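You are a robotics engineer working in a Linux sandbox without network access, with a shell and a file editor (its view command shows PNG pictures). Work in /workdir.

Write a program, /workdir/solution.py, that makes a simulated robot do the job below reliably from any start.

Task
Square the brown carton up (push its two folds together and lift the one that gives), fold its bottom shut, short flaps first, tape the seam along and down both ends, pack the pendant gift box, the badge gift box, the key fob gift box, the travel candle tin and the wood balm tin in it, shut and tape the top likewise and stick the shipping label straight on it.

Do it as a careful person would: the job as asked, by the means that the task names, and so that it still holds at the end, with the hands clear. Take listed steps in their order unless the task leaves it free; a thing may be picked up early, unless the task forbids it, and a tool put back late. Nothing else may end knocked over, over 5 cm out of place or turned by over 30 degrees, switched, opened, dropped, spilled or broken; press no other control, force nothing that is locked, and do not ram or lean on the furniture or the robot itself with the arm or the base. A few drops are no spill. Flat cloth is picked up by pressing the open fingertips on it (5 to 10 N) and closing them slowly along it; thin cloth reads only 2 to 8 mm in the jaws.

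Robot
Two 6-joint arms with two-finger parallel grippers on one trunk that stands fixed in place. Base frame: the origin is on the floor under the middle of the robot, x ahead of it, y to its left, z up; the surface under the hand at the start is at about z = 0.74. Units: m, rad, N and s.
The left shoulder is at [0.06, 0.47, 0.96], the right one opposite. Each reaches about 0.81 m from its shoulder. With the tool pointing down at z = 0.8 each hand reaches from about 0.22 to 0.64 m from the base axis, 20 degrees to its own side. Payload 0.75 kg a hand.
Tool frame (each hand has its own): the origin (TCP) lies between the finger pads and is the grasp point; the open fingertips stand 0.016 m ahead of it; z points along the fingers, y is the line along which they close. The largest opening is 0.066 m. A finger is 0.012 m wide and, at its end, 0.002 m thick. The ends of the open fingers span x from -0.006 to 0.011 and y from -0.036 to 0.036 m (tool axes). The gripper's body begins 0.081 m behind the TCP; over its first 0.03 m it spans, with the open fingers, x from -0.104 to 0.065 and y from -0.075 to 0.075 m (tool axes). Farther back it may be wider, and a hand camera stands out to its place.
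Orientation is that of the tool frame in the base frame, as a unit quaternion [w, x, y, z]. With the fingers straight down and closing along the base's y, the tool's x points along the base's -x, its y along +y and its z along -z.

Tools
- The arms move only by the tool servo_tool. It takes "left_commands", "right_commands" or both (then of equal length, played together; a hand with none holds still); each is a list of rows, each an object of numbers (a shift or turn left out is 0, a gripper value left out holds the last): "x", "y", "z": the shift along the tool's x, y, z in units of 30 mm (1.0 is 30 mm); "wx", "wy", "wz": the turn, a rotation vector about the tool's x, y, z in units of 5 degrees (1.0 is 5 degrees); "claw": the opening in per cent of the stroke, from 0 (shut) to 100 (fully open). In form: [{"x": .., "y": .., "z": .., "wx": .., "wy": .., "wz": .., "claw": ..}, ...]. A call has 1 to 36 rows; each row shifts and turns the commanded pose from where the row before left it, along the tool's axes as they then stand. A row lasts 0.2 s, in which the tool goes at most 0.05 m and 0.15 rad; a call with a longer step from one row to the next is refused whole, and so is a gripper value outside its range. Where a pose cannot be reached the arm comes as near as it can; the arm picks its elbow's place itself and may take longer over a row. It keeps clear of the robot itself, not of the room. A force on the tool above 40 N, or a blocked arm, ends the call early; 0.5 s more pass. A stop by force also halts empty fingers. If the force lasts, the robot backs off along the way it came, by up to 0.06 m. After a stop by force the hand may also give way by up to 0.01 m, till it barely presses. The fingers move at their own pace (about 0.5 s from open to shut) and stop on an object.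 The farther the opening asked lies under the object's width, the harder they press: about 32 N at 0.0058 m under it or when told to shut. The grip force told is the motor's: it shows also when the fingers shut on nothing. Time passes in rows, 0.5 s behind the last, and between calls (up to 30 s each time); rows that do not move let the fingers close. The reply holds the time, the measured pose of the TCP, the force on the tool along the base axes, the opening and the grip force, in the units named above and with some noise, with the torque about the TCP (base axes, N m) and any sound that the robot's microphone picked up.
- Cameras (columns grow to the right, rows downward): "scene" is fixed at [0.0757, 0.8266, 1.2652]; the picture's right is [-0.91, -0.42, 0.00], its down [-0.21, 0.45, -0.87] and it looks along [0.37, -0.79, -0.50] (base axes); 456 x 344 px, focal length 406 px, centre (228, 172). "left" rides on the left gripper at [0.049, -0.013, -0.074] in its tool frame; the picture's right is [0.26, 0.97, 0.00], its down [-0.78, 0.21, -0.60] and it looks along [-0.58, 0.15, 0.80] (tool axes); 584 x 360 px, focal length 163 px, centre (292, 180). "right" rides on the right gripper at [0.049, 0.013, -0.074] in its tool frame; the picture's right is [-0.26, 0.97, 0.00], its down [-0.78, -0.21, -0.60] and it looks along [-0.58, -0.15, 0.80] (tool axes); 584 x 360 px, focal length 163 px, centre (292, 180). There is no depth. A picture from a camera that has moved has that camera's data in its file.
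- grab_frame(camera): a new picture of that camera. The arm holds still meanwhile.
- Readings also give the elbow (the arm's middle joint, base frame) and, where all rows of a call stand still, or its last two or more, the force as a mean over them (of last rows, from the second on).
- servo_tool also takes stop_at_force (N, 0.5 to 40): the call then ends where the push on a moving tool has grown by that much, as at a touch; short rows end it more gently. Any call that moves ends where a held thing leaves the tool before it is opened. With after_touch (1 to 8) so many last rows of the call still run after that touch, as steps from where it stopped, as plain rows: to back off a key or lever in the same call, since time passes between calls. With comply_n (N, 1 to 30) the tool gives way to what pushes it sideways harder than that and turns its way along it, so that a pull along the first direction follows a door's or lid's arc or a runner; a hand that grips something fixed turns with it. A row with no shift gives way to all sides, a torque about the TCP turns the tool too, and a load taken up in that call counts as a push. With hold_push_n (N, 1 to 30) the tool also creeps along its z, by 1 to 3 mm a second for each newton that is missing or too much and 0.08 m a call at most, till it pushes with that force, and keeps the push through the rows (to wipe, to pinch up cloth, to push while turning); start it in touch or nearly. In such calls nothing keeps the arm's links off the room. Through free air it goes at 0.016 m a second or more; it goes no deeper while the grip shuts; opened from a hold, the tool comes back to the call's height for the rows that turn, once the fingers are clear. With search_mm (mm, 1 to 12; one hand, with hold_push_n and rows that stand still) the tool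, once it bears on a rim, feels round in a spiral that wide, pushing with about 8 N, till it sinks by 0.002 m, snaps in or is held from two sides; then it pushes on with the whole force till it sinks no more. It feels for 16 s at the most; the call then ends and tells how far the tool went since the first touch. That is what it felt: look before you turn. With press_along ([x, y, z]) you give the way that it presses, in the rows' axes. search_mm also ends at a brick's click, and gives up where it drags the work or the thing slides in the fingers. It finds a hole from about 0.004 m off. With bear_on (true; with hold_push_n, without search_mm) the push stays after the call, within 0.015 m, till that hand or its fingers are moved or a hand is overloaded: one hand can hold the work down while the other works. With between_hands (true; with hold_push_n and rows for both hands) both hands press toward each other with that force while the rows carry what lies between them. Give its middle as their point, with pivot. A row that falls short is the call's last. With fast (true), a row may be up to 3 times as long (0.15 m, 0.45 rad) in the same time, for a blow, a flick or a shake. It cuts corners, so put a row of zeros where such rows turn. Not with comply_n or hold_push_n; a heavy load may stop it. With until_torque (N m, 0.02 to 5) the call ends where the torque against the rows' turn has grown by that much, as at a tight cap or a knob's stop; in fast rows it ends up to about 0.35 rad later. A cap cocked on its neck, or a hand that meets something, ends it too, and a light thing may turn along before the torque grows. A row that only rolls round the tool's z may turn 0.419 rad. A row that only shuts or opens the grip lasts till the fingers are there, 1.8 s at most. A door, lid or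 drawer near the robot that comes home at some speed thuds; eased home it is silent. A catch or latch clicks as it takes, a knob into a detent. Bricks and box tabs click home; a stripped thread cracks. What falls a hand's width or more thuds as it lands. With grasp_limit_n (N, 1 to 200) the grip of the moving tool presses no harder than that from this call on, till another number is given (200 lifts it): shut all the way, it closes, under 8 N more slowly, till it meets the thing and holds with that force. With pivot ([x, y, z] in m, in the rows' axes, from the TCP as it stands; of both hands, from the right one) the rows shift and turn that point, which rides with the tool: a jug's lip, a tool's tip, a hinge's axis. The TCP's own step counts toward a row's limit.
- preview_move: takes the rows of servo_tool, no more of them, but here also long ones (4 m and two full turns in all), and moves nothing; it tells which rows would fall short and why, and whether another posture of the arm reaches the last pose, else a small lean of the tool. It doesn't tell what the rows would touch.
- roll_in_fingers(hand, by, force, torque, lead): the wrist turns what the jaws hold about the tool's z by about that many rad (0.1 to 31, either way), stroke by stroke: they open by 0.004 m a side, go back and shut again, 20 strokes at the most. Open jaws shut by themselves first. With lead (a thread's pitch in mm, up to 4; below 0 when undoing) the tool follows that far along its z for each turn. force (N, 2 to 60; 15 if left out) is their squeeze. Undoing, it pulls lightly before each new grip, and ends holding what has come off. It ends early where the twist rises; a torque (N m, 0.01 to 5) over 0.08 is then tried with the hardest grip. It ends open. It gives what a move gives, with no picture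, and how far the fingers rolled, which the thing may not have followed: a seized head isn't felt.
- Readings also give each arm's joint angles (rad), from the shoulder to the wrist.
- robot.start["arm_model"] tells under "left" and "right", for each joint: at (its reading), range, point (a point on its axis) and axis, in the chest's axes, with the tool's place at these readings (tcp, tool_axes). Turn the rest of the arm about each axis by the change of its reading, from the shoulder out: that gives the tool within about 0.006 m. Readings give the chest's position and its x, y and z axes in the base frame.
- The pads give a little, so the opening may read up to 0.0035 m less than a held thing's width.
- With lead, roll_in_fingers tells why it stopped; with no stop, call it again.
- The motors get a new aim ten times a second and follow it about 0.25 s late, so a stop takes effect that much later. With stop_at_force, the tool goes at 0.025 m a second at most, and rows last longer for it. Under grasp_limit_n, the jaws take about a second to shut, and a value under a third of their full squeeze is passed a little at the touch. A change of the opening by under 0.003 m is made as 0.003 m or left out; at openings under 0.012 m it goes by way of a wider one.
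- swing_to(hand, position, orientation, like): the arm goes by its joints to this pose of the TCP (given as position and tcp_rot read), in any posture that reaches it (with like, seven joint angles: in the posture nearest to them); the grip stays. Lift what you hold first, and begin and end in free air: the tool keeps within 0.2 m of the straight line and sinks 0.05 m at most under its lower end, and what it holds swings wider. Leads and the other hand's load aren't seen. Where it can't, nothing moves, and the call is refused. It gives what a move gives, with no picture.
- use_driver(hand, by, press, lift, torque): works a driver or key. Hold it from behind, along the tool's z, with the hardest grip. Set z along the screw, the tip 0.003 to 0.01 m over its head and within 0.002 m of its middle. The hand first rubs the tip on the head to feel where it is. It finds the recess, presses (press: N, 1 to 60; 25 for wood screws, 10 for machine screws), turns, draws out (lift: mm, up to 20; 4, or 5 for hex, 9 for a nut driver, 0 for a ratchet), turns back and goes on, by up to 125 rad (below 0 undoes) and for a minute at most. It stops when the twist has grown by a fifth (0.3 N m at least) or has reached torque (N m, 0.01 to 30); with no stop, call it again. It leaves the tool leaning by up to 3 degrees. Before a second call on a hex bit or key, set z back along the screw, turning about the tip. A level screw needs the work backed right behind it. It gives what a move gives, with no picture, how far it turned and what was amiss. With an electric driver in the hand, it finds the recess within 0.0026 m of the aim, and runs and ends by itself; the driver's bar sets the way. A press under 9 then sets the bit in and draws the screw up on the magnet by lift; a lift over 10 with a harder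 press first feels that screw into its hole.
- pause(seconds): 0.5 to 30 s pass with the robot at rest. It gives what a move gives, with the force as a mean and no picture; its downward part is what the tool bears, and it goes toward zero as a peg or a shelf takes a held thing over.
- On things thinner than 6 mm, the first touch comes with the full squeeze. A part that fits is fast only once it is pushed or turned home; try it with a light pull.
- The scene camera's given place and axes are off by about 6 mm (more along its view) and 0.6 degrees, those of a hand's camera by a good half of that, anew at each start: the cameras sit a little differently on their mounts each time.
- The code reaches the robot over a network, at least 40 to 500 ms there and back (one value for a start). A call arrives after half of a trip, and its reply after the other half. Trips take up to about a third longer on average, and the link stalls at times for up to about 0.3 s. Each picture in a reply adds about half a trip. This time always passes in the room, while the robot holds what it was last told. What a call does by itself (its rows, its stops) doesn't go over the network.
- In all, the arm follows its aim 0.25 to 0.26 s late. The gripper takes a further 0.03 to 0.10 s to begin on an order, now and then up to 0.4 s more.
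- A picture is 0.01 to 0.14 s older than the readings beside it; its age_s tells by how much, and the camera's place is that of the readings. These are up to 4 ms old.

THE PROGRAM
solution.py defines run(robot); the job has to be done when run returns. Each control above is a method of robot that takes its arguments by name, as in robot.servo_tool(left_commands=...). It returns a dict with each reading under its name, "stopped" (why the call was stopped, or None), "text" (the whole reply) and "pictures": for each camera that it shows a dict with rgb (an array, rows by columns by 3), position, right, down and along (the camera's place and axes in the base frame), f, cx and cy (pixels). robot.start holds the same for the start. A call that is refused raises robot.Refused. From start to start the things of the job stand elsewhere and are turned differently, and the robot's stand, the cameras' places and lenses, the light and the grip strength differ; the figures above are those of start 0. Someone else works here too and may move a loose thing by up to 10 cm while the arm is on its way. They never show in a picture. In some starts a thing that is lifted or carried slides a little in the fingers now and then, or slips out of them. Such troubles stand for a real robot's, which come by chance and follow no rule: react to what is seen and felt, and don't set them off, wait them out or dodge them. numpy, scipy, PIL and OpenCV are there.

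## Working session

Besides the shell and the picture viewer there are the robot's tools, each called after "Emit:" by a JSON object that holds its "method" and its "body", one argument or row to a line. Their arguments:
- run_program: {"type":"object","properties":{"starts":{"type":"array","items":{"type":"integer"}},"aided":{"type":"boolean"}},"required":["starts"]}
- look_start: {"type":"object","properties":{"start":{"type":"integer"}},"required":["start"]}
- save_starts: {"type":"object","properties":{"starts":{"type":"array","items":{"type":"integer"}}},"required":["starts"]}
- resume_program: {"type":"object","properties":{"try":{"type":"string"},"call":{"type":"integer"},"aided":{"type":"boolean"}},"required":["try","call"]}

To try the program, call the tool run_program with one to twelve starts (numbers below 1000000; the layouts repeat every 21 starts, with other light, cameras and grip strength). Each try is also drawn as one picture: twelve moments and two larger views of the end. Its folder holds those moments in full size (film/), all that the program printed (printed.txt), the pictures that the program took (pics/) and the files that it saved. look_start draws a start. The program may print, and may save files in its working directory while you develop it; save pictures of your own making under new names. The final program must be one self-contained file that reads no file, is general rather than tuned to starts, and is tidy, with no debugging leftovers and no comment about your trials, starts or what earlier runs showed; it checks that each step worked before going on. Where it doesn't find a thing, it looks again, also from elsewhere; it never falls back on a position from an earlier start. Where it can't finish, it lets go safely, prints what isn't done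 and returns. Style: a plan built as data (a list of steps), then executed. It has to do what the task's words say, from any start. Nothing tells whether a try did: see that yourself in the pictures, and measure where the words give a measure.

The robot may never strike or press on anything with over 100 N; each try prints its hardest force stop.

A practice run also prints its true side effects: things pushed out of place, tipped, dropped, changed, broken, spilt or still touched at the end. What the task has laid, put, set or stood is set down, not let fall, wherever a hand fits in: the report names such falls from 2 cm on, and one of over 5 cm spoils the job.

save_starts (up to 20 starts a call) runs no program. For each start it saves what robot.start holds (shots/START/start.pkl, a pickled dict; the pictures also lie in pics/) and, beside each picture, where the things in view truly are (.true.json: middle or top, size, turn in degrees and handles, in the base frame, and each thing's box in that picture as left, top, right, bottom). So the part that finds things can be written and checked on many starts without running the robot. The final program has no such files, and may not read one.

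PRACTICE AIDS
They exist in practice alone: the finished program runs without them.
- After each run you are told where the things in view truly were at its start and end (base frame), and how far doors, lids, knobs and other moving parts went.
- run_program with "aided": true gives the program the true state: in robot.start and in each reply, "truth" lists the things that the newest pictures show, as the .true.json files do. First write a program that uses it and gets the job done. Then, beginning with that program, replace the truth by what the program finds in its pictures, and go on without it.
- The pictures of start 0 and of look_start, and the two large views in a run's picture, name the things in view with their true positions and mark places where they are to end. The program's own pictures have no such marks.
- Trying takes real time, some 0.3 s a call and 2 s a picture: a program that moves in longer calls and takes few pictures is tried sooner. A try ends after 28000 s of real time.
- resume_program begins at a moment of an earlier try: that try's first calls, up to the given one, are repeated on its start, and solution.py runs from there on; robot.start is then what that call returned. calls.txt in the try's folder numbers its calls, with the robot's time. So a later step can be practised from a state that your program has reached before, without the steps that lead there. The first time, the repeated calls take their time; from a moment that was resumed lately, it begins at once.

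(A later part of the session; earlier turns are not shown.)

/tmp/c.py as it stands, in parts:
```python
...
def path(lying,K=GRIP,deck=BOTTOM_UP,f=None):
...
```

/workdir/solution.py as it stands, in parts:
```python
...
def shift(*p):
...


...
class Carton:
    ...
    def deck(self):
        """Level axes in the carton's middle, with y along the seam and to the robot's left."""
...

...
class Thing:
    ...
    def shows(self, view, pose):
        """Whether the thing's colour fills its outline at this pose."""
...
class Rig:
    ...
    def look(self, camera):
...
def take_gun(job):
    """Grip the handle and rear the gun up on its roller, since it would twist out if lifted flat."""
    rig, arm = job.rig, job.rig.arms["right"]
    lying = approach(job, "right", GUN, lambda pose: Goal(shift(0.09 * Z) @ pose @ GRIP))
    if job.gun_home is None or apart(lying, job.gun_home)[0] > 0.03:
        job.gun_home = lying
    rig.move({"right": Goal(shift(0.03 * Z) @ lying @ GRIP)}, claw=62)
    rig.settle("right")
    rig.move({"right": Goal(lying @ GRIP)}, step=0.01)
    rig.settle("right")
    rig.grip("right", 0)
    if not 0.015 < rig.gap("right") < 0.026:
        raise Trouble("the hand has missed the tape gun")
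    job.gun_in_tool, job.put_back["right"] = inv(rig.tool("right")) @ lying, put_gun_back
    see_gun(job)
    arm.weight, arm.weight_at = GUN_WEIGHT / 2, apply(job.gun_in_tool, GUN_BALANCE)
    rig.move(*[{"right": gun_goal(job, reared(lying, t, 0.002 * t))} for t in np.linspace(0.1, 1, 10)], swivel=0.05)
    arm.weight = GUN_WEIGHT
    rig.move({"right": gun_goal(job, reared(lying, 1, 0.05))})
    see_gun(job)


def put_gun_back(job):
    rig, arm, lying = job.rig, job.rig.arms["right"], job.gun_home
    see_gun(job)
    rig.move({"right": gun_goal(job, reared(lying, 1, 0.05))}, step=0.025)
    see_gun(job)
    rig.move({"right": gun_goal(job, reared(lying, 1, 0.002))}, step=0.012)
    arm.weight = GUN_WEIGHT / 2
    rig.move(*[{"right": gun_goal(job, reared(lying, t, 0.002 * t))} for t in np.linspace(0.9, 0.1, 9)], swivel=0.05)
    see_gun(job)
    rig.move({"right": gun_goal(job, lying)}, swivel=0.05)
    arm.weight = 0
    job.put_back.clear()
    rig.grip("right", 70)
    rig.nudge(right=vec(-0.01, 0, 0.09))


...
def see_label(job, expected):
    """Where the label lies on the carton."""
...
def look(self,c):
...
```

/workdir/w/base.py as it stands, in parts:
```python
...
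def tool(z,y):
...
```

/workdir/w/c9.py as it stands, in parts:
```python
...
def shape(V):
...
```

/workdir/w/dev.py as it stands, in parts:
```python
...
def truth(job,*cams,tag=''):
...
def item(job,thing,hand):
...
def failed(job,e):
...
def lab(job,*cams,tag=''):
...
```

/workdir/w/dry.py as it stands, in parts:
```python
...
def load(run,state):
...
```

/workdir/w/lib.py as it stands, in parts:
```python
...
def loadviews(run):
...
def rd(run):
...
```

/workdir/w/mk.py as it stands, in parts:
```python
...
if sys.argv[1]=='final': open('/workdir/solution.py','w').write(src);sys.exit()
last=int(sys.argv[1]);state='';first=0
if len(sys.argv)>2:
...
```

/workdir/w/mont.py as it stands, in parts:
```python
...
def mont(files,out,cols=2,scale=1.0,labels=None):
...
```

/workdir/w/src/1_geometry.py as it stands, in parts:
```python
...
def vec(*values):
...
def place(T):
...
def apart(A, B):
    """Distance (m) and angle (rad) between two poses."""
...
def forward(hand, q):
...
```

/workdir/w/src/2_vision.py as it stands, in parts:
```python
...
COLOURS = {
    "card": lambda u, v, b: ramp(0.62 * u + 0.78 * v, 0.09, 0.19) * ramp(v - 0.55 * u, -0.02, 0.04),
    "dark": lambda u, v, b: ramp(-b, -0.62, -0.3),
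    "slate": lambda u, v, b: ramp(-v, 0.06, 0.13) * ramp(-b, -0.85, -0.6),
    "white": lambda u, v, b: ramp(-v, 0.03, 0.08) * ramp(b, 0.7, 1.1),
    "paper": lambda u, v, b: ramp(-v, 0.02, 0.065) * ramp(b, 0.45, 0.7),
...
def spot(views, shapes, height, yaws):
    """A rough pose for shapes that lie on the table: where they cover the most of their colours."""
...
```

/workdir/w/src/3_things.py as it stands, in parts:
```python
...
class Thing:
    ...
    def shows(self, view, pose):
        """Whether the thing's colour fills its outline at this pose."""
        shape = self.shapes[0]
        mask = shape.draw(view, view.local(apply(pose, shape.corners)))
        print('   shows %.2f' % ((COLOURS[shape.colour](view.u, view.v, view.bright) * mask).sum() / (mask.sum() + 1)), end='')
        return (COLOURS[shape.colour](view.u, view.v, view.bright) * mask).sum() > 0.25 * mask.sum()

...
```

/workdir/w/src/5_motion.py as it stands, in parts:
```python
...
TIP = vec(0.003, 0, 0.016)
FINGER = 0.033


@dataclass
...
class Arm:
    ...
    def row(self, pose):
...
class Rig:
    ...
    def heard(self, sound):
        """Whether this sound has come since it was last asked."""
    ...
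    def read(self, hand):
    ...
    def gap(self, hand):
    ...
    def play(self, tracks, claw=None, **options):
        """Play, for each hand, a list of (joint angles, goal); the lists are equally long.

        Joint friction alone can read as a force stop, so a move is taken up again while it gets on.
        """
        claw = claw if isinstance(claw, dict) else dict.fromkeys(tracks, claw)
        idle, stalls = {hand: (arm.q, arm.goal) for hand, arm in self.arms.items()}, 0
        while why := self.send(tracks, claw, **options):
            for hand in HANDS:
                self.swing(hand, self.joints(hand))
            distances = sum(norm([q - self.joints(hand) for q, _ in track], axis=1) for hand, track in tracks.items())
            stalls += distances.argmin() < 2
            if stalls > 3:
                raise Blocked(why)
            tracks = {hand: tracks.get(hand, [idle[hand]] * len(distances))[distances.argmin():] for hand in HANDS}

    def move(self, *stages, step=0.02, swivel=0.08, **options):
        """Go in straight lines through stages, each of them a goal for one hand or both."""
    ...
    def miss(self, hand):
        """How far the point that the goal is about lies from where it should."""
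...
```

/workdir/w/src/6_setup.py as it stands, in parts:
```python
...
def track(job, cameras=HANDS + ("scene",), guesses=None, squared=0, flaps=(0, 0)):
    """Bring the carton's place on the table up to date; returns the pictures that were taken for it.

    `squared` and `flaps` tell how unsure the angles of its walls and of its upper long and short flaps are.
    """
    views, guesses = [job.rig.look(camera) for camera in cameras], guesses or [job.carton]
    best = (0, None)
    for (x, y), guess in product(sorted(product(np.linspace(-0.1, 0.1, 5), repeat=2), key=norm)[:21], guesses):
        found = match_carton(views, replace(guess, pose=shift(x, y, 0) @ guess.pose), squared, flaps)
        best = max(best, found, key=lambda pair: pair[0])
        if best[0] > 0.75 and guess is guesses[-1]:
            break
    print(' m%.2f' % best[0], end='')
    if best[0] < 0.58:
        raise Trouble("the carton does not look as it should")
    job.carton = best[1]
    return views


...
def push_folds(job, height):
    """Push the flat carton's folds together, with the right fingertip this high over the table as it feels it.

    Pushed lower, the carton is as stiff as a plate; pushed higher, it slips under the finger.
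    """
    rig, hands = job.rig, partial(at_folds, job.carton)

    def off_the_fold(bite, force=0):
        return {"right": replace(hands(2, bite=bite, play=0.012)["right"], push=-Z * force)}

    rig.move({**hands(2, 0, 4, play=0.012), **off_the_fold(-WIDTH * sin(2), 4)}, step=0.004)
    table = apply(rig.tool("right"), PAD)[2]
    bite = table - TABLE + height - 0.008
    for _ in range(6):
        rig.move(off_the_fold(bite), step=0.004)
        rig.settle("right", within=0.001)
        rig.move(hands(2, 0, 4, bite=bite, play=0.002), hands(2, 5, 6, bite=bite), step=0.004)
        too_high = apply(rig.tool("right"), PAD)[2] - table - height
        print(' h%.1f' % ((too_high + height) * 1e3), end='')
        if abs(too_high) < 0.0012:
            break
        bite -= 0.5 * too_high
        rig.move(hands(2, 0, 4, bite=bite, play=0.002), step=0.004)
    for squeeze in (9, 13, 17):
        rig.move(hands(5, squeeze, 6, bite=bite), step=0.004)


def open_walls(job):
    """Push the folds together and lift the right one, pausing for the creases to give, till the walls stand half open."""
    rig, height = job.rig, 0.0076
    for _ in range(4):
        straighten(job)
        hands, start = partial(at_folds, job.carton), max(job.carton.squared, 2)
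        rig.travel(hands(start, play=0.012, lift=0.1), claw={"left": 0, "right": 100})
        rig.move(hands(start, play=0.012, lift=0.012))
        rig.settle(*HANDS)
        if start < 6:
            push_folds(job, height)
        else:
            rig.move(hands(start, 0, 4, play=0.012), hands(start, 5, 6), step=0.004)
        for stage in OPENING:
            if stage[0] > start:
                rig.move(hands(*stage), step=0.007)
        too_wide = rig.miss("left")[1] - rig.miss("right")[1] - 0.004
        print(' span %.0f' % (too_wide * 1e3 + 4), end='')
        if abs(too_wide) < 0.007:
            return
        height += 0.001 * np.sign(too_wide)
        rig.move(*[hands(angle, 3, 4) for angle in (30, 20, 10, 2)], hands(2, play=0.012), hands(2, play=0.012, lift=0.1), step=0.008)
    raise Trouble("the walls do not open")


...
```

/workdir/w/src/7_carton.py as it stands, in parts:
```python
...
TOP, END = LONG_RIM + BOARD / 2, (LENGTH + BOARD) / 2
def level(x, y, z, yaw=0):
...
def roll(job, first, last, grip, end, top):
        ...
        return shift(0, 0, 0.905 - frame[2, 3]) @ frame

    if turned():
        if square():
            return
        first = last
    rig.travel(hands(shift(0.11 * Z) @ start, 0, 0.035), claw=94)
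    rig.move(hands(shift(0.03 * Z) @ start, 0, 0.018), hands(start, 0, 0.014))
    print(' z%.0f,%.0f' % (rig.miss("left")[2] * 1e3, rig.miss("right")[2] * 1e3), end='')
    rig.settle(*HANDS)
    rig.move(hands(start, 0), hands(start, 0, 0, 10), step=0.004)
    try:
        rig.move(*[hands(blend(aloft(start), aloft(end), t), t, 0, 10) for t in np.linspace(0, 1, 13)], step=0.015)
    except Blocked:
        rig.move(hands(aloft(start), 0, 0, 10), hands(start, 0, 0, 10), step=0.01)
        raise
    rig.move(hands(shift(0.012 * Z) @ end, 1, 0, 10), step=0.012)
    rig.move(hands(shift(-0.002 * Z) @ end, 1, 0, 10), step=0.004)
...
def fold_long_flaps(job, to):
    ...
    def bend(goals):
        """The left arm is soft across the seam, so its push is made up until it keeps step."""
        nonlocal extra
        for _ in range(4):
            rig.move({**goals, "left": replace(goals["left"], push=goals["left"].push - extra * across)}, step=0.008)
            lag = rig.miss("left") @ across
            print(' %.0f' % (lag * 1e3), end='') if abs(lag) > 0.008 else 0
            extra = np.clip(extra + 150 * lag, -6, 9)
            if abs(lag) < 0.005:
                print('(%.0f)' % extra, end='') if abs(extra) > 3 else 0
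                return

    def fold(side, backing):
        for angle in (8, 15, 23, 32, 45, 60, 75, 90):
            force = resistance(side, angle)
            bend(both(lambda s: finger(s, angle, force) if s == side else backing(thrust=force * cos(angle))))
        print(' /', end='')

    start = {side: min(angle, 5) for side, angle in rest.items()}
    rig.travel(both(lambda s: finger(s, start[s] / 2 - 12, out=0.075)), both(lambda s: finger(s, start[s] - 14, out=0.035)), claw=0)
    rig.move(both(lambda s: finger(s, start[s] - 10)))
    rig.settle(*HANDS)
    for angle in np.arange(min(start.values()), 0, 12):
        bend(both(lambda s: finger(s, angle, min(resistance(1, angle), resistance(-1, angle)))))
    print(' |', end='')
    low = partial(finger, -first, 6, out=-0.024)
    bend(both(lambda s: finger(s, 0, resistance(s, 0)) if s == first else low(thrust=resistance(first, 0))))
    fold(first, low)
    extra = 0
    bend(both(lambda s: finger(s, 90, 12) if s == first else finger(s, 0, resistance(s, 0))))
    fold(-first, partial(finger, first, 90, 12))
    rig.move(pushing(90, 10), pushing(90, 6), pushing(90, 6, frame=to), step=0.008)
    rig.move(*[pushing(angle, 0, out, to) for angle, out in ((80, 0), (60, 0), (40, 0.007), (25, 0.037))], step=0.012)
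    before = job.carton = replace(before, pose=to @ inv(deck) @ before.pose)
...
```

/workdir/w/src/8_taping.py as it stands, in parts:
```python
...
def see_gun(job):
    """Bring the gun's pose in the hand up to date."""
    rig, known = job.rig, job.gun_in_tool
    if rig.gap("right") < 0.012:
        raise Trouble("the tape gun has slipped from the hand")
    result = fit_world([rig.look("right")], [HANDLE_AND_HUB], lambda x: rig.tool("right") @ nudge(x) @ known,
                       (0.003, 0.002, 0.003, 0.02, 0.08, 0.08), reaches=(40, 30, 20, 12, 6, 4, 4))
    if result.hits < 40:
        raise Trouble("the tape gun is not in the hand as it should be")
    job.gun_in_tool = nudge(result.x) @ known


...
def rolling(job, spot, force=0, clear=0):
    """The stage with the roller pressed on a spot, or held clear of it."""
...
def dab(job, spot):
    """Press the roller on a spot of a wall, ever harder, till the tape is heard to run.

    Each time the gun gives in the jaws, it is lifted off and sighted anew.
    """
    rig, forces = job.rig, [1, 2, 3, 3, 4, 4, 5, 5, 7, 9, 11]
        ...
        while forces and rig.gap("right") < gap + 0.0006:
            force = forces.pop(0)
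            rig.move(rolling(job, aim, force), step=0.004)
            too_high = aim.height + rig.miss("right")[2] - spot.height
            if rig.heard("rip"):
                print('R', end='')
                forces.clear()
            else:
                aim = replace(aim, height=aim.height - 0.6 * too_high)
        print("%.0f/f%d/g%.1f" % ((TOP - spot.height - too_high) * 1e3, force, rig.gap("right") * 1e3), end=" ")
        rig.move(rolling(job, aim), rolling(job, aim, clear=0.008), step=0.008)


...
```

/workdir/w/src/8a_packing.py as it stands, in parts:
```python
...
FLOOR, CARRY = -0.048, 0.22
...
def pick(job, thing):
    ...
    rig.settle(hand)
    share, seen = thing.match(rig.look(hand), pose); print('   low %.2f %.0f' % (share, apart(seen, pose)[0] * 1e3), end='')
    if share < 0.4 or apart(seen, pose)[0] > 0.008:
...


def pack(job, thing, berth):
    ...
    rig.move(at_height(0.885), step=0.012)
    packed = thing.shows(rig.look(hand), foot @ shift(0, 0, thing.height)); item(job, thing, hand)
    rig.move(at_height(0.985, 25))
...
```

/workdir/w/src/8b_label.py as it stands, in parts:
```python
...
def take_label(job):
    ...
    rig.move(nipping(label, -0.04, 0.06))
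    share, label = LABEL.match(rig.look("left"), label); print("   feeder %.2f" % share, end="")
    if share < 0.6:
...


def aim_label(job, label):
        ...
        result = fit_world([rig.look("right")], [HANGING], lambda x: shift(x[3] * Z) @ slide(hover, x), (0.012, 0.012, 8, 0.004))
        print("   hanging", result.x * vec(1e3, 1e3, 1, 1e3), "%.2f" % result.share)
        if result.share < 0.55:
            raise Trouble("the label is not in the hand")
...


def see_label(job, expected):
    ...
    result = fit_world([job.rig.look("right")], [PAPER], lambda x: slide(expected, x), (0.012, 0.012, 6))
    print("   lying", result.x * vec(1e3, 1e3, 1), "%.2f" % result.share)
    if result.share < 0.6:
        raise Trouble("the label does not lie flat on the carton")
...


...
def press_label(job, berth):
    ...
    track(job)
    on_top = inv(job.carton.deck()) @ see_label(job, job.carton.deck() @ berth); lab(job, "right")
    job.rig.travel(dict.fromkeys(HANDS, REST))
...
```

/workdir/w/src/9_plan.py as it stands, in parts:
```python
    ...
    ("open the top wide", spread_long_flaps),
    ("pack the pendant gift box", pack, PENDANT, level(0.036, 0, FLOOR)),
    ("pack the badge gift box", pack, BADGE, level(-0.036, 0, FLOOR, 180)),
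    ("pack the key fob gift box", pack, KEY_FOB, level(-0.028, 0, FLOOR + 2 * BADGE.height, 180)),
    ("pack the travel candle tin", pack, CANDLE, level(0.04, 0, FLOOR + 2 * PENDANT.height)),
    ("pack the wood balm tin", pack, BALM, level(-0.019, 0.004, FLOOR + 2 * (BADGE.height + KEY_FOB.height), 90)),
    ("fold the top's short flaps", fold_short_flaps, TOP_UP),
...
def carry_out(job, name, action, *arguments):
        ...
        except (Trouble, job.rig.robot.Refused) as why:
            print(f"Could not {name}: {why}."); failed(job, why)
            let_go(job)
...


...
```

View /workdir/w/a.png

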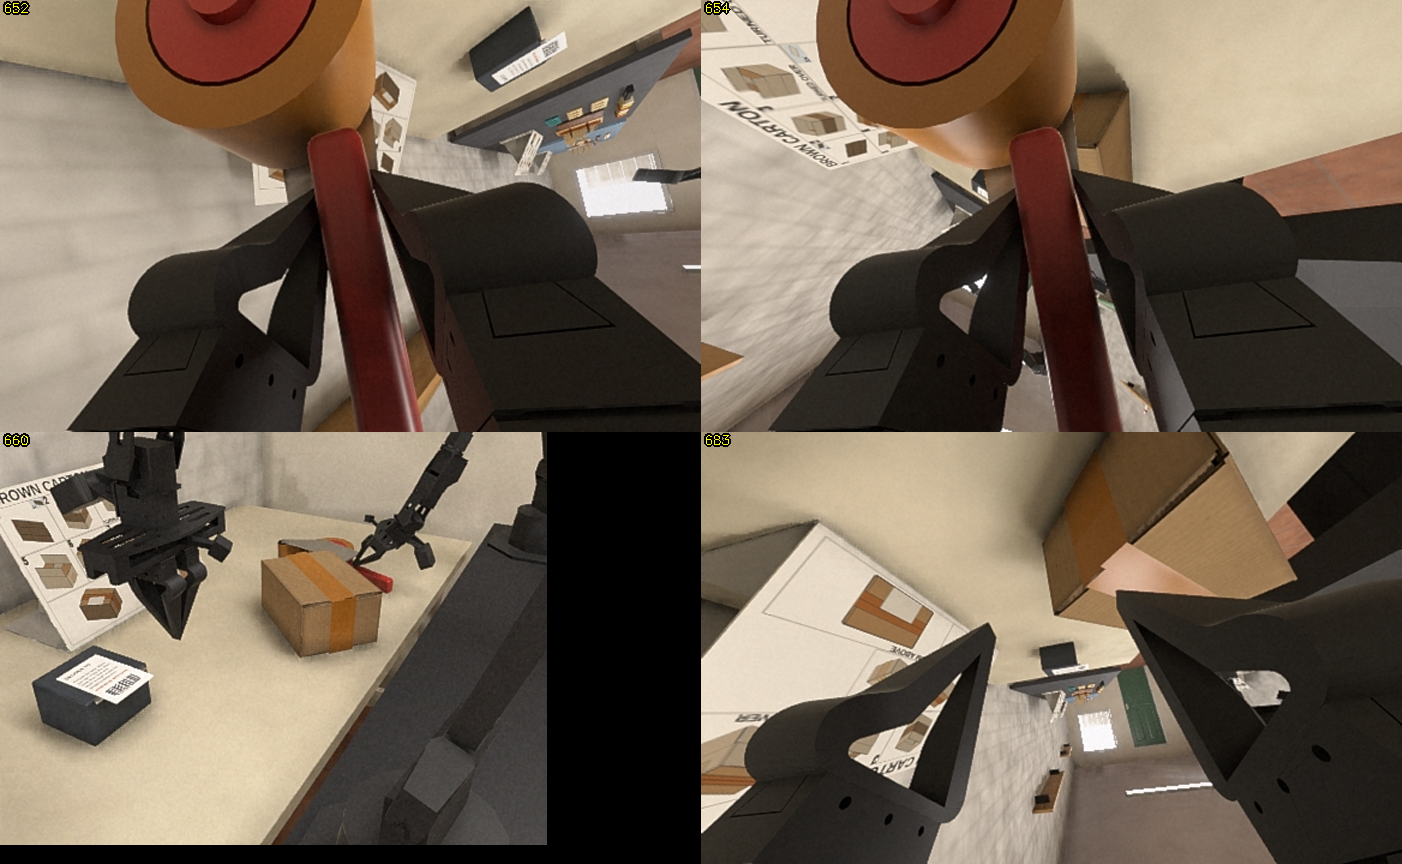

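```bash
cd /workdir; grep -n "held thing\|slipped" runs/*/printed.txt | awk -F/ '{n=$2+0; if (n>=70) print}' | sed 's/runs\///; s/printed.txt:[0-9]*://' | grep -o "^[0-9]*_start[0-9]*\|# [0-9]* STOP row [0-9]* ([a-z]* hand): the held\|Could not.*slipped.*" | tr '\n' ' ' | sed 's/ \([0-9]*_start\)/\n\1/g' | cut -c1-170 | tail -70; ls -d runs/* | wc -l
```

```text
084_start4
089_start2 # 216 STOP row 9 (right hand): the held
089_start3 # 92 STOP row 1 (right hand): the held
090_start2 # 93 STOP row 1 (left hand): the held
090_start2 # 442 STOP row 1 (left hand): the held
090_start6 # 438 STOP row 1 (right hand): the held
090_start8 # 85 STOP row 1 (right hand): the held
090_start8 # 436 STOP row 2 (right hand): the held
090_start8 Could not pack the wood balm tin: the wood balm tin has slipped from the hand.
090_start8 # 493 STOP row 1 (right hand): the held
090_start9 # 87 STOP row 1 (left hand): the held
096_start10 # 126 STOP row 1 (right hand): the held
096_start11 # 153 STOP row 1 (right hand): the held
100_start9 # 95 STOP row 1 (left hand): the held
100_start9 # 101 STOP row 1 (left hand): the held
100_start9
100_start9
102_start11 # 105 STOP row 1 (right hand): the held
102_start11 # 477 STOP row 1 (right hand): the held
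102_start3 # 484 STOP row 1 (right hand): the held
102_start31 # 489 STOP row 1 (right hand): the held
102_start9 # 105 STOP row 1 (left hand): the held
104_start43 # 97 STOP row 1 (left hand): the held
104_start43 # 459 STOP row 4 (right hand): the held
104_start43 Could not pack the wood balm tin: the wood balm tin has slipped from the hand.
104_start45 # 103 STOP row 1 (right hand): the held
104_start9 # 100 STOP row 1 (right hand): the held
104_start9 # 471 STOP row 1 (left hand): the held
106_start24 # 522 STOP row 1 (right hand): the held
106_start44 # 673 STOP row 1 (right hand): the held
106_start44 # 676 STOP row 1 (left hand): the held
106_start44
106_start45 # 104 STOP row 1 (right hand): the held
106_start45 # 517 STOP row 1 (left hand): the held
106_start50 # 143 STOP row 1 (right hand): the held
106_start50 # 710 STOP row 1 (left hand): the held
109_start25 # 491 STOP row 1 (right hand): the held
109_start25 # 494 STOP row 1 (left hand): the held
109_start26 # 112 STOP row 1 (left hand): the held
109_start27 # 493 STOP row 1 (right hand): the held
109_start34 # 105 STOP row 1 (left hand): the held
109_start34
109_start34 # 540 STOP row 1 (right hand): the held
109_start35 # 124 STOP row 1 (right hand): the held
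109_start35 # 513 STOP row 1 (right hand): the held
109_start36 # 512 STOP row 1 (right hand): the held
109_start36 # 519 STOP row 3 (right hand): the held
109_start37 # 656 STOP row 1 (right hand): the held
109_start37 Could not tape the top: the tape gun has slipped from the hand.
109_start38 # 104 STOP row 1 (right hand): the held
109_start39 # 501 STOP row 1 (left hand): the held 
180
```

```bash
cd /workdir; grep -o "low.*\[14\]" runs/109_start28/printed.txt; cat > /tmp/a.py <<'E'
exec(open('/workdir/w/lib.py').read())
ims=[];lab=[]
for run in ('109_start28','102_start31'):
    V=loadviews(run)
    sel=[v for v in V if v.camera!='scene' and 'travel candle tin' in v.truth and v.truth['travel candle tin']['centre'][2]>.775 and abs(v.truth['travel candle tin']['centre'][1]-.04)<.08 and v.truth['travel candle tin']['centre'][2]<.82]
    for v in sel[:6]: print(run,v.n,v.camera,{k[:6]:(t['centre'],t['yaw'],t['tilt']) for k,t in v.truth.items() if 'gift' in k or 'tin' in k})
    v=sel[0];ims.append(v.rgb[...,::-1]);lab.append(run+' %d'%v.n)
    v=[w for w in sel if w.tool[w.camera][2,3]<.9][-1];ims.append(v.rgb[...,::-1]);lab.append(run+' %d'%v.n)
    L=pickle.load(open(rd(run)+'/log.pkl','rb'))
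    for e in L:
        if sel[0].n-9<e['n']<=sel[0].n:
            T=forward(e['h'],e['got']);G=forward(e['h'],e['q']);t=e['truth'].get('travel candle tin');k=e['truth'].get('key fob gift box')
            print(e['n'],e['h'][0],(place(T)*1e3).round(),'miss',((place(T)-place(G))*1e3).round(),e['gap'],t and (t['centre'],t['tilt']),k and (k['centre'],k['tilt']))
mont(ims,'/workdir/w/a.png',2,1.2,lab)
E
python3 /tmp/a.py | cut -c1-330
```

```text
low 0.97 0 m0.79   shows 0.81 I penda t 0 37,-2,-35 [10]   low 0.75 0 m0.78   shows 0.78 I badge t 0 -37,3,-32 [11]   low 0.72 0 m0.76   shows 0.78 I key f t 0 -24,1,-5 [12]   low 1.03 1 m0.78   shows 0.85 I trave t 28 43,-3,6 [13]   low 0.90 0 m0.79   shows 0.75 I wood  t 0 -20,13,18 [14]
109_start28 453 left {'pendan': ([0.401, 0.045, 0.757], -1.0, 0), 'key fo': ([0.341, 0.048, 0.79], -2.0, 15), 'travel': ([0.407, 0.044, 0.798], -40.0, 28), 'wood b': ([0.435, -0.39, 0.752], -90.0, 0)}
109_start28 457 right {'pendan': ([0.401, 0.045, 0.757], -1.0, 0), 'key fo': ([0.341, 0.048, 0.79], -2.0, 15), 'travel': ([0.407, 0.044, 0.798], -40.0, 28), 'wood b': ([0.435, -0.39, 0.752], -90.0, 0)}
109_start28 460 right {'pendan': ([0.401, 0.045, 0.757], -1.0, 0), 'key fo': ([0.341, 0.048, 0.79], -2.0, 15), 'travel': ([0.407, 0.044, 0.798], -40.0, 28), 'wood b': ([0.435, -0.39, 0.752], -90.0, 0)}
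109_start28 469 left {'travel': ([0.407, 0.044, 0.798], -40.0, 28), 'wood b': ([0.345, 0.056, 0.977], -69.0, 25)}
109_start28 470 right {'travel': ([0.407, 0.044, 0.798], -40.0, 28), 'wood b': ([0.345, 0.056, 0.977], -70.0, 25)}
109_start28 480 right {'pendan': ([0.401, 0.045, 0.757], -1.0, 0), 'badge ': ([0.326, 0.051, 0.76], -1.0, 0), 'key fo': ([0.338, 0.048, 0.787], -2.0, 0), 'travel': ([0.406, 0.044, 0.8], -42.0, 34), 'wood b': ([0.344, 0.06, 0.81], -72.0, 0)}
445 l [400.  49. 886.] miss [-0.  5.  1.] 50.3 ([0.401, 0.05, 0.883], 1) ([0.34, 0.048, 0.787], 0)
446 l [400.  46. 884.] miss [ 0.  1. -1.] 50.3 ([0.403, 0.047, 0.882], 1) ([0.34, 0.048, 0.787], 0)
447 l [401.  44. 885.] miss [ 1. -0.  0.] 50.3 ([0.403, 0.047, 0.882], 1) ([0.34, 0.048, 0.787], 0)
448 l [400.  44. 885.] miss [-0. -1.  0.] 50.3 ([0.402, 0.045, 0.882], 1) ([0.34, 0.048, 0.787], 0)
449 l [400.  44. 804.] miss [ 0. -0.  0.] 49.3 ([0.405, 0.045, 0.802], 22) ([0.342, 0.048, 0.79], 14)
450 l [402.  43. 796.] miss [ 2. -1.  6.] 49.5 ([0.407, 0.044, 0.798], 28) ([0.342, 0.048, 0.79], 15)
451 l [400.  42. 791.] miss [ 0. -2.  1.] 60.2 ([0.407, 0.044, 0.798], 28) ([0.341, 0.048, 0.79], 15)
452 l [400.  41. 883.] miss [-0. -3. -2.] 60.2 ([0.407, 0.044, 0.798], 28) ([0.341, 0.048, 0.79], 15)Traceback (most recent call last):
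  File "/tmp/a.py", line 4, in <module>
    V=loadviews(run)
  File "<string>", line 21, in loadviews
FileNotFoundError: [Errno 2] No such file or directory: '/workdir/runs/102_start31/views.pkl'
```

View /workdir/w/a.png

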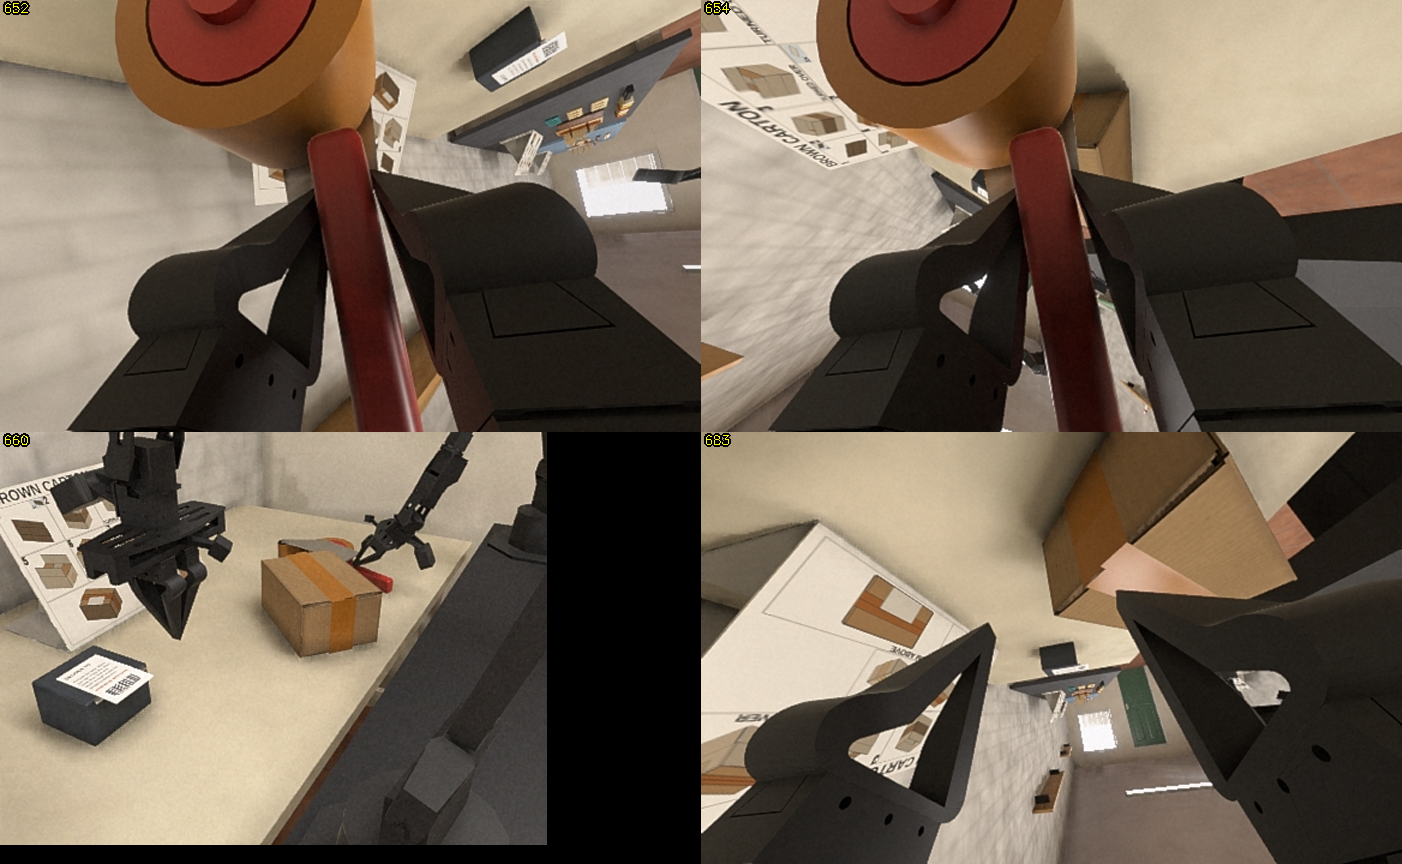

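```bash
cd /workdir; cat > /tmp/a.py <<'E'
import re,glob,numpy as np
R={}
for f in sorted(glob.glob('/workdir/runs/10[2-9]_*/printed.txt')):
    s=open(f).read();row={}
    for n,t,x,y,z in re.findall(r' I (.{5}) t (\d+) (-?\d+),(-?\d+),(-?\d+)',s): row[n]=(int(x),int(y),int(z),int(t));R.setdefault(n,[]).append(row[n])
    if 'trave' in row and 'key f' in row: print(f.split('/')[3],row['key f'],row['trave'],'gap',row['trave'][0]-25-row['key f'][0]-37.5, row.get('wood '))
for n,a in R.items(): a=np.array(a);print(n,len(a),a.mean(0).round(1),a.std(0).round(1),a.min(0),a.max(0))
E
python3 /tmp/a.py
```

```text
102_start11 (-27, -1, -5, 0) (39, -1, -3, 0) gap 3.5 (-21, 4, 18, 0)
102_start3 (-25, 0, -5, 0) (42, -1, -3, 0) gap 4.5 (-20, 3, 18, 0)
102_start31 (-23, 1, -5, 0) (43, -2, 6, 27) gap 3.5 (-15, 7, 18, 0)
102_start9 (-27, 0, -5, 1) (38, -2, -3, 0) gap 2.5 (-21, 8, 18, 1)
104_start43 (-30, 3, -5, 0) (41, -2, -3, 0) gap 8.5 (-19, 4, 18, 0)
104_start9 (-27, 0, -5, 0) (39, -4, -3, 0) gap 3.5 (-19, 2, 18, 0)
106_start12 (-28, -1, -5, 0) (38, -2, -3, 0) gap 3.5 (-22, 6, 18, 0)
106_start22 (-24, -2, -5, 0) (46, -3, -3, 0) gap 7.5 (-16, -1, 18, 0)
106_start24 (-30, 2, -5, 0) (41, 0, -3, 0) gap 8.5 (-20, 7, 18, 0)
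106_start42 (-30, 1, -5, 0) (41, -3, -3, 0) gap 8.5 (-20, 2, 18, 0)
106_start44 (-30, -1, -5, 0) (37, -5, -3, 0) gap 4.5 (-21, 6, 18, 0)
106_start45 (-29, -1, -5, 0) (40, -3, -3, 0) gap 6.5 (-23, 6, 18, 0)
106_start50 (-27, -3, -5, 0) (43, -3, -3, 0) gap 7.5 (-19, 1, 18, 0)
106_start51 (-31, 1, -5, 0) (37, -3, -3, 0) gap 5.5 (-19, 5, 18, 0)
109_start25 (-25, -2, -5, 0) (40, -2, -3, 0) gap 2.5 (-18, 5, 18, 0)
109_start26 (-26, 0, -5, 0) (37, -1, -3, 0) gap 0.5 (-18, 6, 18, 0)
109_start27 (-28, -1, -5, 0) (41, -1, -3, 0) gap 6.5 (-21, 4, 18, 0)
109_start28 (-24, 1, -5, 0) (43, -3, 6, 28) gap 4.5 (-20, 13, 18, 0)
109_start34 (-31, -2, -5, 0) (40, -5, -3, 0) gap 8.5 (-17, 4, 18, 0)
109_start35 (-24, 2, -5, 0) (42, 0, -3, 0) gap 3.5 (-17, 9, 18, 0)
109_start36 (-25, 3, -5, 0) (41, 0, -3, 0) gap 3.5 (-18, 5, 18, 0)
109_start37 (-26, 3, -5, 0) (39, 1, -3, 0) gap 2.5 (-21, 9, 18, 0)
109_start38 (-31, -2, -5, 0) (39, -2, -3, 0) gap 7.5 (-21, 0, 18, 0)
109_start39 (-30, 2, -5, 0) (40, -1, -3, 0) gap 7.5 (-19, 7, 18, 0)
109_start41 (-30, -2, -5, 0) (36, -4, -3, 0) gap 3.5 (-21, 6, 18, 0)
109_start44 (-26, -2, -5, 0) (42, -2, -3, 0) gap 5.5 (-20, 4, 18, 0)
penda 26 [ 35.2  -2.3 -35.    0. ] [2.1 2.1 0.  0. ] [ 31  -8 -35   0] [ 39   1 -35   0]
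badge 26 [-35.2  -1.1 -32.    0. ] [2.2 2.2 0.  0.2] [-39  -6 -32   0] [-29   4 -32   1]
key f 26 [-27.5  -0.   -5.    0. ] [2.5 1.8 0.  0.2] [-31  -3  -5   0] [-23   3  -5   1]
trave 26 [40.2 -2.1 -2.3  2.1] [2.3 1.5 2.4 7.3] [36 -5 -3  0] [46  1  6 28]
wood  26 [-19.5   5.1  18.    0. ] [1.8 2.9 0.  0.2] [-23  -1  18   0] [-15  13  18   1]
```

```bash
cd /workdir; cp -r w/src w/src_109; cat > /tmp/e.py <<'E'
import sys;sys.path.insert(0,'/workdir/w');from rep import *
import re,glob
rep('9_','PENDANT, level(0.036, 0, FLOOR)','PENDANT, level(0.037, 0, FLOOR)','KEY_FOB, level(-0.028,','KEY_FOB, level(-0.03,','CANDLE, level(0.04, 0,','CANDLE, level(0.0425, 0.001,','level(-0.019, 0.004, FLOOR','level(-0.02, 0.002, FLOOR','; failed(job, why)','')
rep('3_','''        print('   shows %.2f' % ((COLOURS[shape.colour](view.u, view.v, view.bright) * mask).sum() / (mask.sum() + 1)), end='')\n''','')
rep('6_','''    print(' m%.2f' % best[0], end='')\n''','','''        print(' h%.1f' % ((too_high + height) * 1e3), end='')\n''','','''        print(' span %.0f' % (too_wide * 1e3 + 4), end='')\n''','')
rep('7_','''    print(' z%.0f,%.0f' % (rig.miss("left")[2] * 1e3, rig.miss("right")[2] * 1e3), end='')\n''','',
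'''            print(' %.0f' % (lag * 1e3), end='') if abs(lag) > 0.008 else 0\n''','',
'''                print('(%.0f)' % extra, end='') if abs(extra) > 3 else 0\n''','',
'''        print(' /', end='')\n''','','''    print(' |', end='')\n''','')
rep('8_','''            too_high = aim.height + rig.miss("right")[2] - spot.height
            if rig.heard("rip"):
                print('R', end='')
                forces.clear()
            else:
                aim = replace(aim, height=aim.height - 0.6 * too_high)
        print("%.0f/f%d/g%.1f" % ((TOP - spot.height - too_high) * 1e3, force, rig.gap("right") * 1e3), end=" ")
''','''            if rig.heard("rip"):
                forces.clear()
            else:
                too_high = aim.height + rig.miss("right")[2] - spot.height
                aim = replace(aim, height=aim.height - 0.6 * too_high)
''','''            force = forces.pop(0)
            rig.move(rolling(job, aim, force), step=0.004)''','''            rig.move(rolling(job, aim, forces.pop(0)), step=0.004)''')
rep('8a','''; print('   low %.2f %.0f' % (share, apart(seen, pose)[0] * 1e3), end='')''','','; item(job, thing, hand)','')
rep('8b','''; print("   feeder %.2f" % share, end="")''','','''        print("   hanging", result.x * vec(1e3, 1e3, 1, 1e3), "%.2f" % result.share)\n''','','''    print("   lying", result.x * vec(1e3, 1e3, 1), "%.2f" % result.share)\n''','','; lab(job, "right")','')
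# stop at once when the gun has left the hand
rep('5_','''            if stalls > 3:
''','''            if stalls > 3 or any(arm.weight and self.gap(hand) < EMPTY for hand, arm in self.arms.items()):
''','FINGER = 0.033\n','FINGER = 0.033\nEMPTY = 0.012                                         # jaws closer than this hold no load\n')
rep('8_','if rig.gap("right") < 0.012:','if rig.gap("right") < EMPTY:')
E
python3 /tmp/e.py; grep -n "print(\|item(\|lab(\|failed(\|truth\|checkpoint" w/src/*.py; cat /tmp/d.py; cat w/dry.py | head -60
```

```text
w/src/9_plan.py:66:            print(f"Could not {name}: {why}.")
w/src/9_plan.py:75:            print("Not done:", "; ".join(name for name, *_ in PLAN[number:]))
w/src/9_plan.py:77:    print("The carton is packed, taped and labelled.")
exec(open('/workdir/w/dry.py').read()); job=load(sys.argv[1],sys.argv[2])
for name,a,*args in PLAN[int(sys.argv[3] if len(sys.argv)>3 else sys.argv[2]):S.LAST+1]:
    print(name)
    try: a(job,*args)
    except Trouble as e:
        import traceback;print('TROUBLE',e,[f.lineno for f in traceback.extract_tb(e.__traceback__)])

if hasattr(S,'extra'):
    try: S.extra(job)
    except Trouble as e:
        import traceback;print('TROUBLE',e,[f.lineno for f in traceback.extract_tb(e.__traceback__)])
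if len(sys.argv)>4: print(apply(job.rig.goal('right').pose,BODY).round(3)[4::4]*1e3)
"""dry run of solution.py's plan on an ideal robot: checks reach, clearance"""
import sys,io,contextlib
sys.path.insert(0,'/workdir');sys.path.insert(0,'/workdir/w')
import solution as S,numpy as np
from solution import *
BODY=np.vstack([block((-.002,.008),(-.002,.002),(.016,)),block((-.02,.02),(-.078,.078),(-.071,-.096)),block((.04,.062),(-.03,.03),(-.071,-.091)),block((-.115,0),(-.02,.02),(-.094,-.139)),block((-.03,.03),(-.03,.03),(-.2,))])
SEEN=[];LOW=.76;NOM={'red tape gun':shift(.357,-.308,.769)@turn(Z,5)}
def TRY(f,*a):
    try: f(*a)
    except AttributeError: pass
import itertools
from scipy.spatial import cKDTree
SG=np.array(list(itertools.product((1,-1),repeat=6)))
def phantom(h,q):
    T,p,l=chain(h,q);return norm(np.linalg.solve(np.c_[np.cross(l,place(T)-p),l],(SG*FRICTION*STIFFNESS).T)[:3],axis=0).max()
import json,glob
LAY={}
for n_ in range(5):
    T_={t['name']:t for f in glob.glob(f'/workdir/shots/{n_}/pics/*.true.json') for t in json.load(open(f))['things']}
    L_={k:(shift(vec(*t['centre']))@turn(Z,t['yaw']),vec(*t['size'])/2) for k,t in T_.items() if 'carton' not in k and 'feeder' not in k}
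    L_['feeder']=(L_['shipping label'][0]@shift(0,.026,-.038),vec(.06,.059,.0375))
    G_=shift(.407 if n_==2 else .357,-.308,.769)@turn(Z,5);L_['gun']=(G_@shift(.006,0,0),vec(.064,.016,.016))
    for a_ in(0,30,60): L_[f'gun roll{a_}']=(G_@shift(.129,.026,0)@turn(Z,a_),vec(.046,.046,.029))
    L_['gun head']=(G_@shift(.2,-.012,0),vec(.047,.034,.029));LAY[n_]=L_
def dense(xs,ys,zs): return block(*[np.linspace(a,b,2+int(abs(b-a)/.012)) for a,b in(xs,ys,zs)])
DENSE=np.vstack([dense((-.02,.02),(-.078,.078),(-.071,-.096)),dense((.04,.062),(-.03,.03),(-.071,-.091)),dense((-.115,0),(-.02,.02),(-.094,-.139)),dense((-.03,.03),(-.03,.03),(-.096,-.2))])
def fingers(g): return np.vstack([block((-.002-.012*t,.008+.012*t),(s*g/2,s*(g/2+.002+.022*min(1,2*t))),(.016-.087*t,)) for s in(1,-1) for t in np.linspace(0,1,8)])
import os
CLAW={'left':.066,'right':.066};SKIP=set(os.environ.get('SKIP','').split());ONLY=[int(c) for c in os.environ.get('ONLY','01234')]
def boardgap(job,h,Q):
    P=np.vstack([apply(forward(h,q),DENSE) for q in Q]);m=1
    for B in job.carton.boards():
        E=np.array([B[4]-B[0],B[2]-B[0],B[1]-B[0]]);L=norm(E,axis=1);d=abs((P-B.mean(0))@(E/L[:,None]).T)-L/2;m=min(m,(norm(np.maximum(d,0),axis=1)+np.minimum(d.max(1),0)).min())
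    return m
def near(h,Q):
    P=np.vstack([apply(forward(h,q),np.vstack([DENSE,fingers(CLAW[h])])) for q in Q]);P=P[P[:,2]<.83];o={}
    for n in ONLY:
        for k,(T,half) in LAY[n].items():
            if len(P) and not any(s in k for s in SKIP):
                d=abs(apply(inv(T),P))-half;d=(norm(np.maximum(d,0),axis=1)+np.minimum(d.max(1),0)).min()
                if d<min(float(os.environ.get("NEAR",.008)),o.get(k[:5],(1,))[0]): o[k[:5]]=(d,n)
    return ' '.join(f'{k}@{n}:{d*1e3:.0f}' for k,(d,n) in o.items())
def dry(job,verbose=True):
    rig=job.rig;rig.robot=type('R',(),dict(n=0,seen=[],log=[],Refused=KeyError,T={}))()
    def play(self,tracks,claw=None,**o):
        out=[]
        for h,t in tracks.items():
            for q,g in t: self.arms[h].command(q,g)
            Q=np.array([q for q,g in t]);B=np.vstack([apply(forward(h,q),BODY[4:]) for q in Q]);r=max(norm(apply(forward(h,q),-Z*.2)-SHOULDER[h]) for q in Q)
            ph=max(phantom(h,q) for q in Q);m=min((Q-JOINT_LOW).min(),(JOINT_HIGH-Q).min());slab=B[B[:,0]<.165]
            w=[t_ for t_,c in((f'reach {r:.3f} phantom {ph:.0f}',ph>31),(f'margin {m:.2f}',m<.15),(f'q5 {abs(Q[:,4]).min():.2f}',abs(Q[:,4]).min()<.2),(f'low {B[:,2].min():.3f}',B[:,2].min()<LOW),('slab %.3f'%slab[:,2].min() if len(slab) else '',len(slab)>0 and slab[:,2].min()<.87),(f'far {B[:,0].max():.2f}',B[:,0].max()>.66 and abs(B[B[:,0]>.66][:,1]).min()<.22)) if c]
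            c=claw.get(h) if isinstance(claw,dict) else claw
            if c is not None: CLAW[h]=c*.00066
            nr=near(h,Q);w+=[nr] if nr else []
            if os.environ.get('BOARD') and boardgap(job,h,Q)<.016: w.append('board %.0f'%(boardgap(job,h,Q)*1e3))
            if w: out.append(f"{h} {len(t)} rows to {place(t[-1][1].pose)*1e3} q {Q[-1].round(2).tolist()} "+' '.join(w))
            self.reading=dict(self.reading);self.reading[h+'_grip_force']=20;self.reading[h+'_joint angles']=np.insert(Q[-1]-self.arms[h].offset,2,0)
        n=max(len(t) for t in tracks.values());PT=lambda h,k:apply(forward(h,tracks[h][k][0] if h in tracks else self.arms[h].q),np.vstack([DENSE,fingers(CLAW[h])]))
        d=min(cKDTree(PT('left',k)).query(PT('right',k))[0].min() for k in range(n))
        if d<.04: out.append(f'hands {d:.3f}')
```

```bash
cd /workdir; cat > /tmp/e.py <<'E'
import sys;sys.path.insert(0,'/workdir/w');from rep import *
rep('8_','''    if job.gun_home is None or apart(lying, job.gun_home)[0] > 0.03:
        job.gun_home = lying''','''    if job.gun_home is None:
        job.gun_home = lying''','''    arm.weight = 0
    job.put_back.clear()''','''    arm.weight, job.gun_home = 0, None
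    job.put_back.clear()''')
rep('mk.py','last=int(sys.argv[1])','''for a,b in [('print(f"Could not {name}: {why}.")','; failed(job, why)'),('packed = thing.shows(rig.look(hand), foot @ shift(0, 0, thing.height))','; item(job, thing, hand)'),
    ('on_top = inv(job.carton.deck()) @ see_label(job, job.carton.deck() @ berth)','; lab(job, "right")')]:
    assert a in src,a
    src=src.replace(a,a+b)
src=src.replace('    if best[0] < 0.58:','    print(" m%.2f"%best[0],end="")\\n    if best[0] < 0.58:')
last=int(sys.argv[1])''')
E
python3 /tmp/e.py; python3 w/mk.py 19 </dev/null && python3 w/mk.py final && python3 -m pyflakes solution.py; awk 'length>140' solution.py | wc -l; awk 'length>125' solution.py | wc -l; wc solution.py; python3 -c "import solution"
```

```text
1
11
 1803  9783 78490 solution.py
python3.13: No module named pyflakes
```

```bash
cd /workdir; cat > /tmp/u.py <<'E'
import ast,re,collections,builtins
s=open('/workdir/solution.py').read();t=ast.parse(s)
names=collections.Counter(re.findall(r'[A-Za-z_]\w*',s))
defs=[]
for n in ast.walk(t):
    if isinstance(n,(ast.FunctionDef,ast.ClassDef)): defs.append(n.name)
for n in t.body:
    if isinstance(n,ast.Assign):
        for x in n.targets:
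            defs+= [y.id for y in ast.walk(x) if isinstance(y,ast.Name)]
    if isinstance(n,(ast.Import,ast.ImportFrom)): defs+=[a.asname or a.name for a in n.names]
print('unused',[d for d in defs if names[d]<2])
import solution
for f in ast.walk(t):
    if isinstance(f,ast.FunctionDef):
        st={y.id for y in ast.walk(f) if isinstance(y,ast.Name) and isinstance(y.ctx,ast.Store)}|{a.arg for y in ast.walk(f) if isinstance(y,ast.arguments) for a in y.args}
        ld={y.id for y in ast.walk(f) if isinstance(y,ast.Name) and isinstance(y.ctx,ast.Load)}
        u=st-ld-{'_','self'}
        if u: print(f.name,'unused locals',u)
allst={y.id for y in ast.walk(t) if isinstance(y,ast.Name) and isinstance(y.ctx,ast.Store)}|{a.arg for y in ast.walk(t) if isinstance(y,ast.arguments) for a in y.args+[z for z in (y.vararg,y.kwarg) if z]}|set(defs)|set(dir(builtins))
print('undefined',{y.id for y in ast.walk(t) if isinstance(y,ast.Name)}-allst)
E
PYTHONPATH=/workdir python3 /tmp/u.py; awk 'length>120 {print FILENAME":"FNR": "length}' w/src/*.py
```

```text
unused []
w/src/2_vision.py:9: 124
w/src/2_vision.py:217: 137
w/src/3_things.py:78: 121
w/src/3_things.py:92: 122
w/src/3_things.py:99: 130
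w/src/3_things.py:104: 130
w/src/3_things.py:114: 126
w/src/5_motion.py:158: 121
w/src/6_setup.py:169: 125
w/src/6_setup.py:207: 122
w/src/6_setup.py:226: 134
w/src/7_carton.py:108: 129
w/src/7_carton.py:112: 129
w/src/7_carton.py:163: 132
w/src/7_carton.py:197: 144
w/src/8_taping.py:28: 121
w/src/8a_packing.py:9: 127
w/src/8b_label.py:43: 121
w/src/8b_label.py:68: 129Traceback (most recent call last):
  File "/tmp/u.py", line 13, in <module>
    import solution
  File "/workdir/solution.py", line 11, in <module>
    import cv2
ModuleNotFoundError: No module named 'cv2'
```

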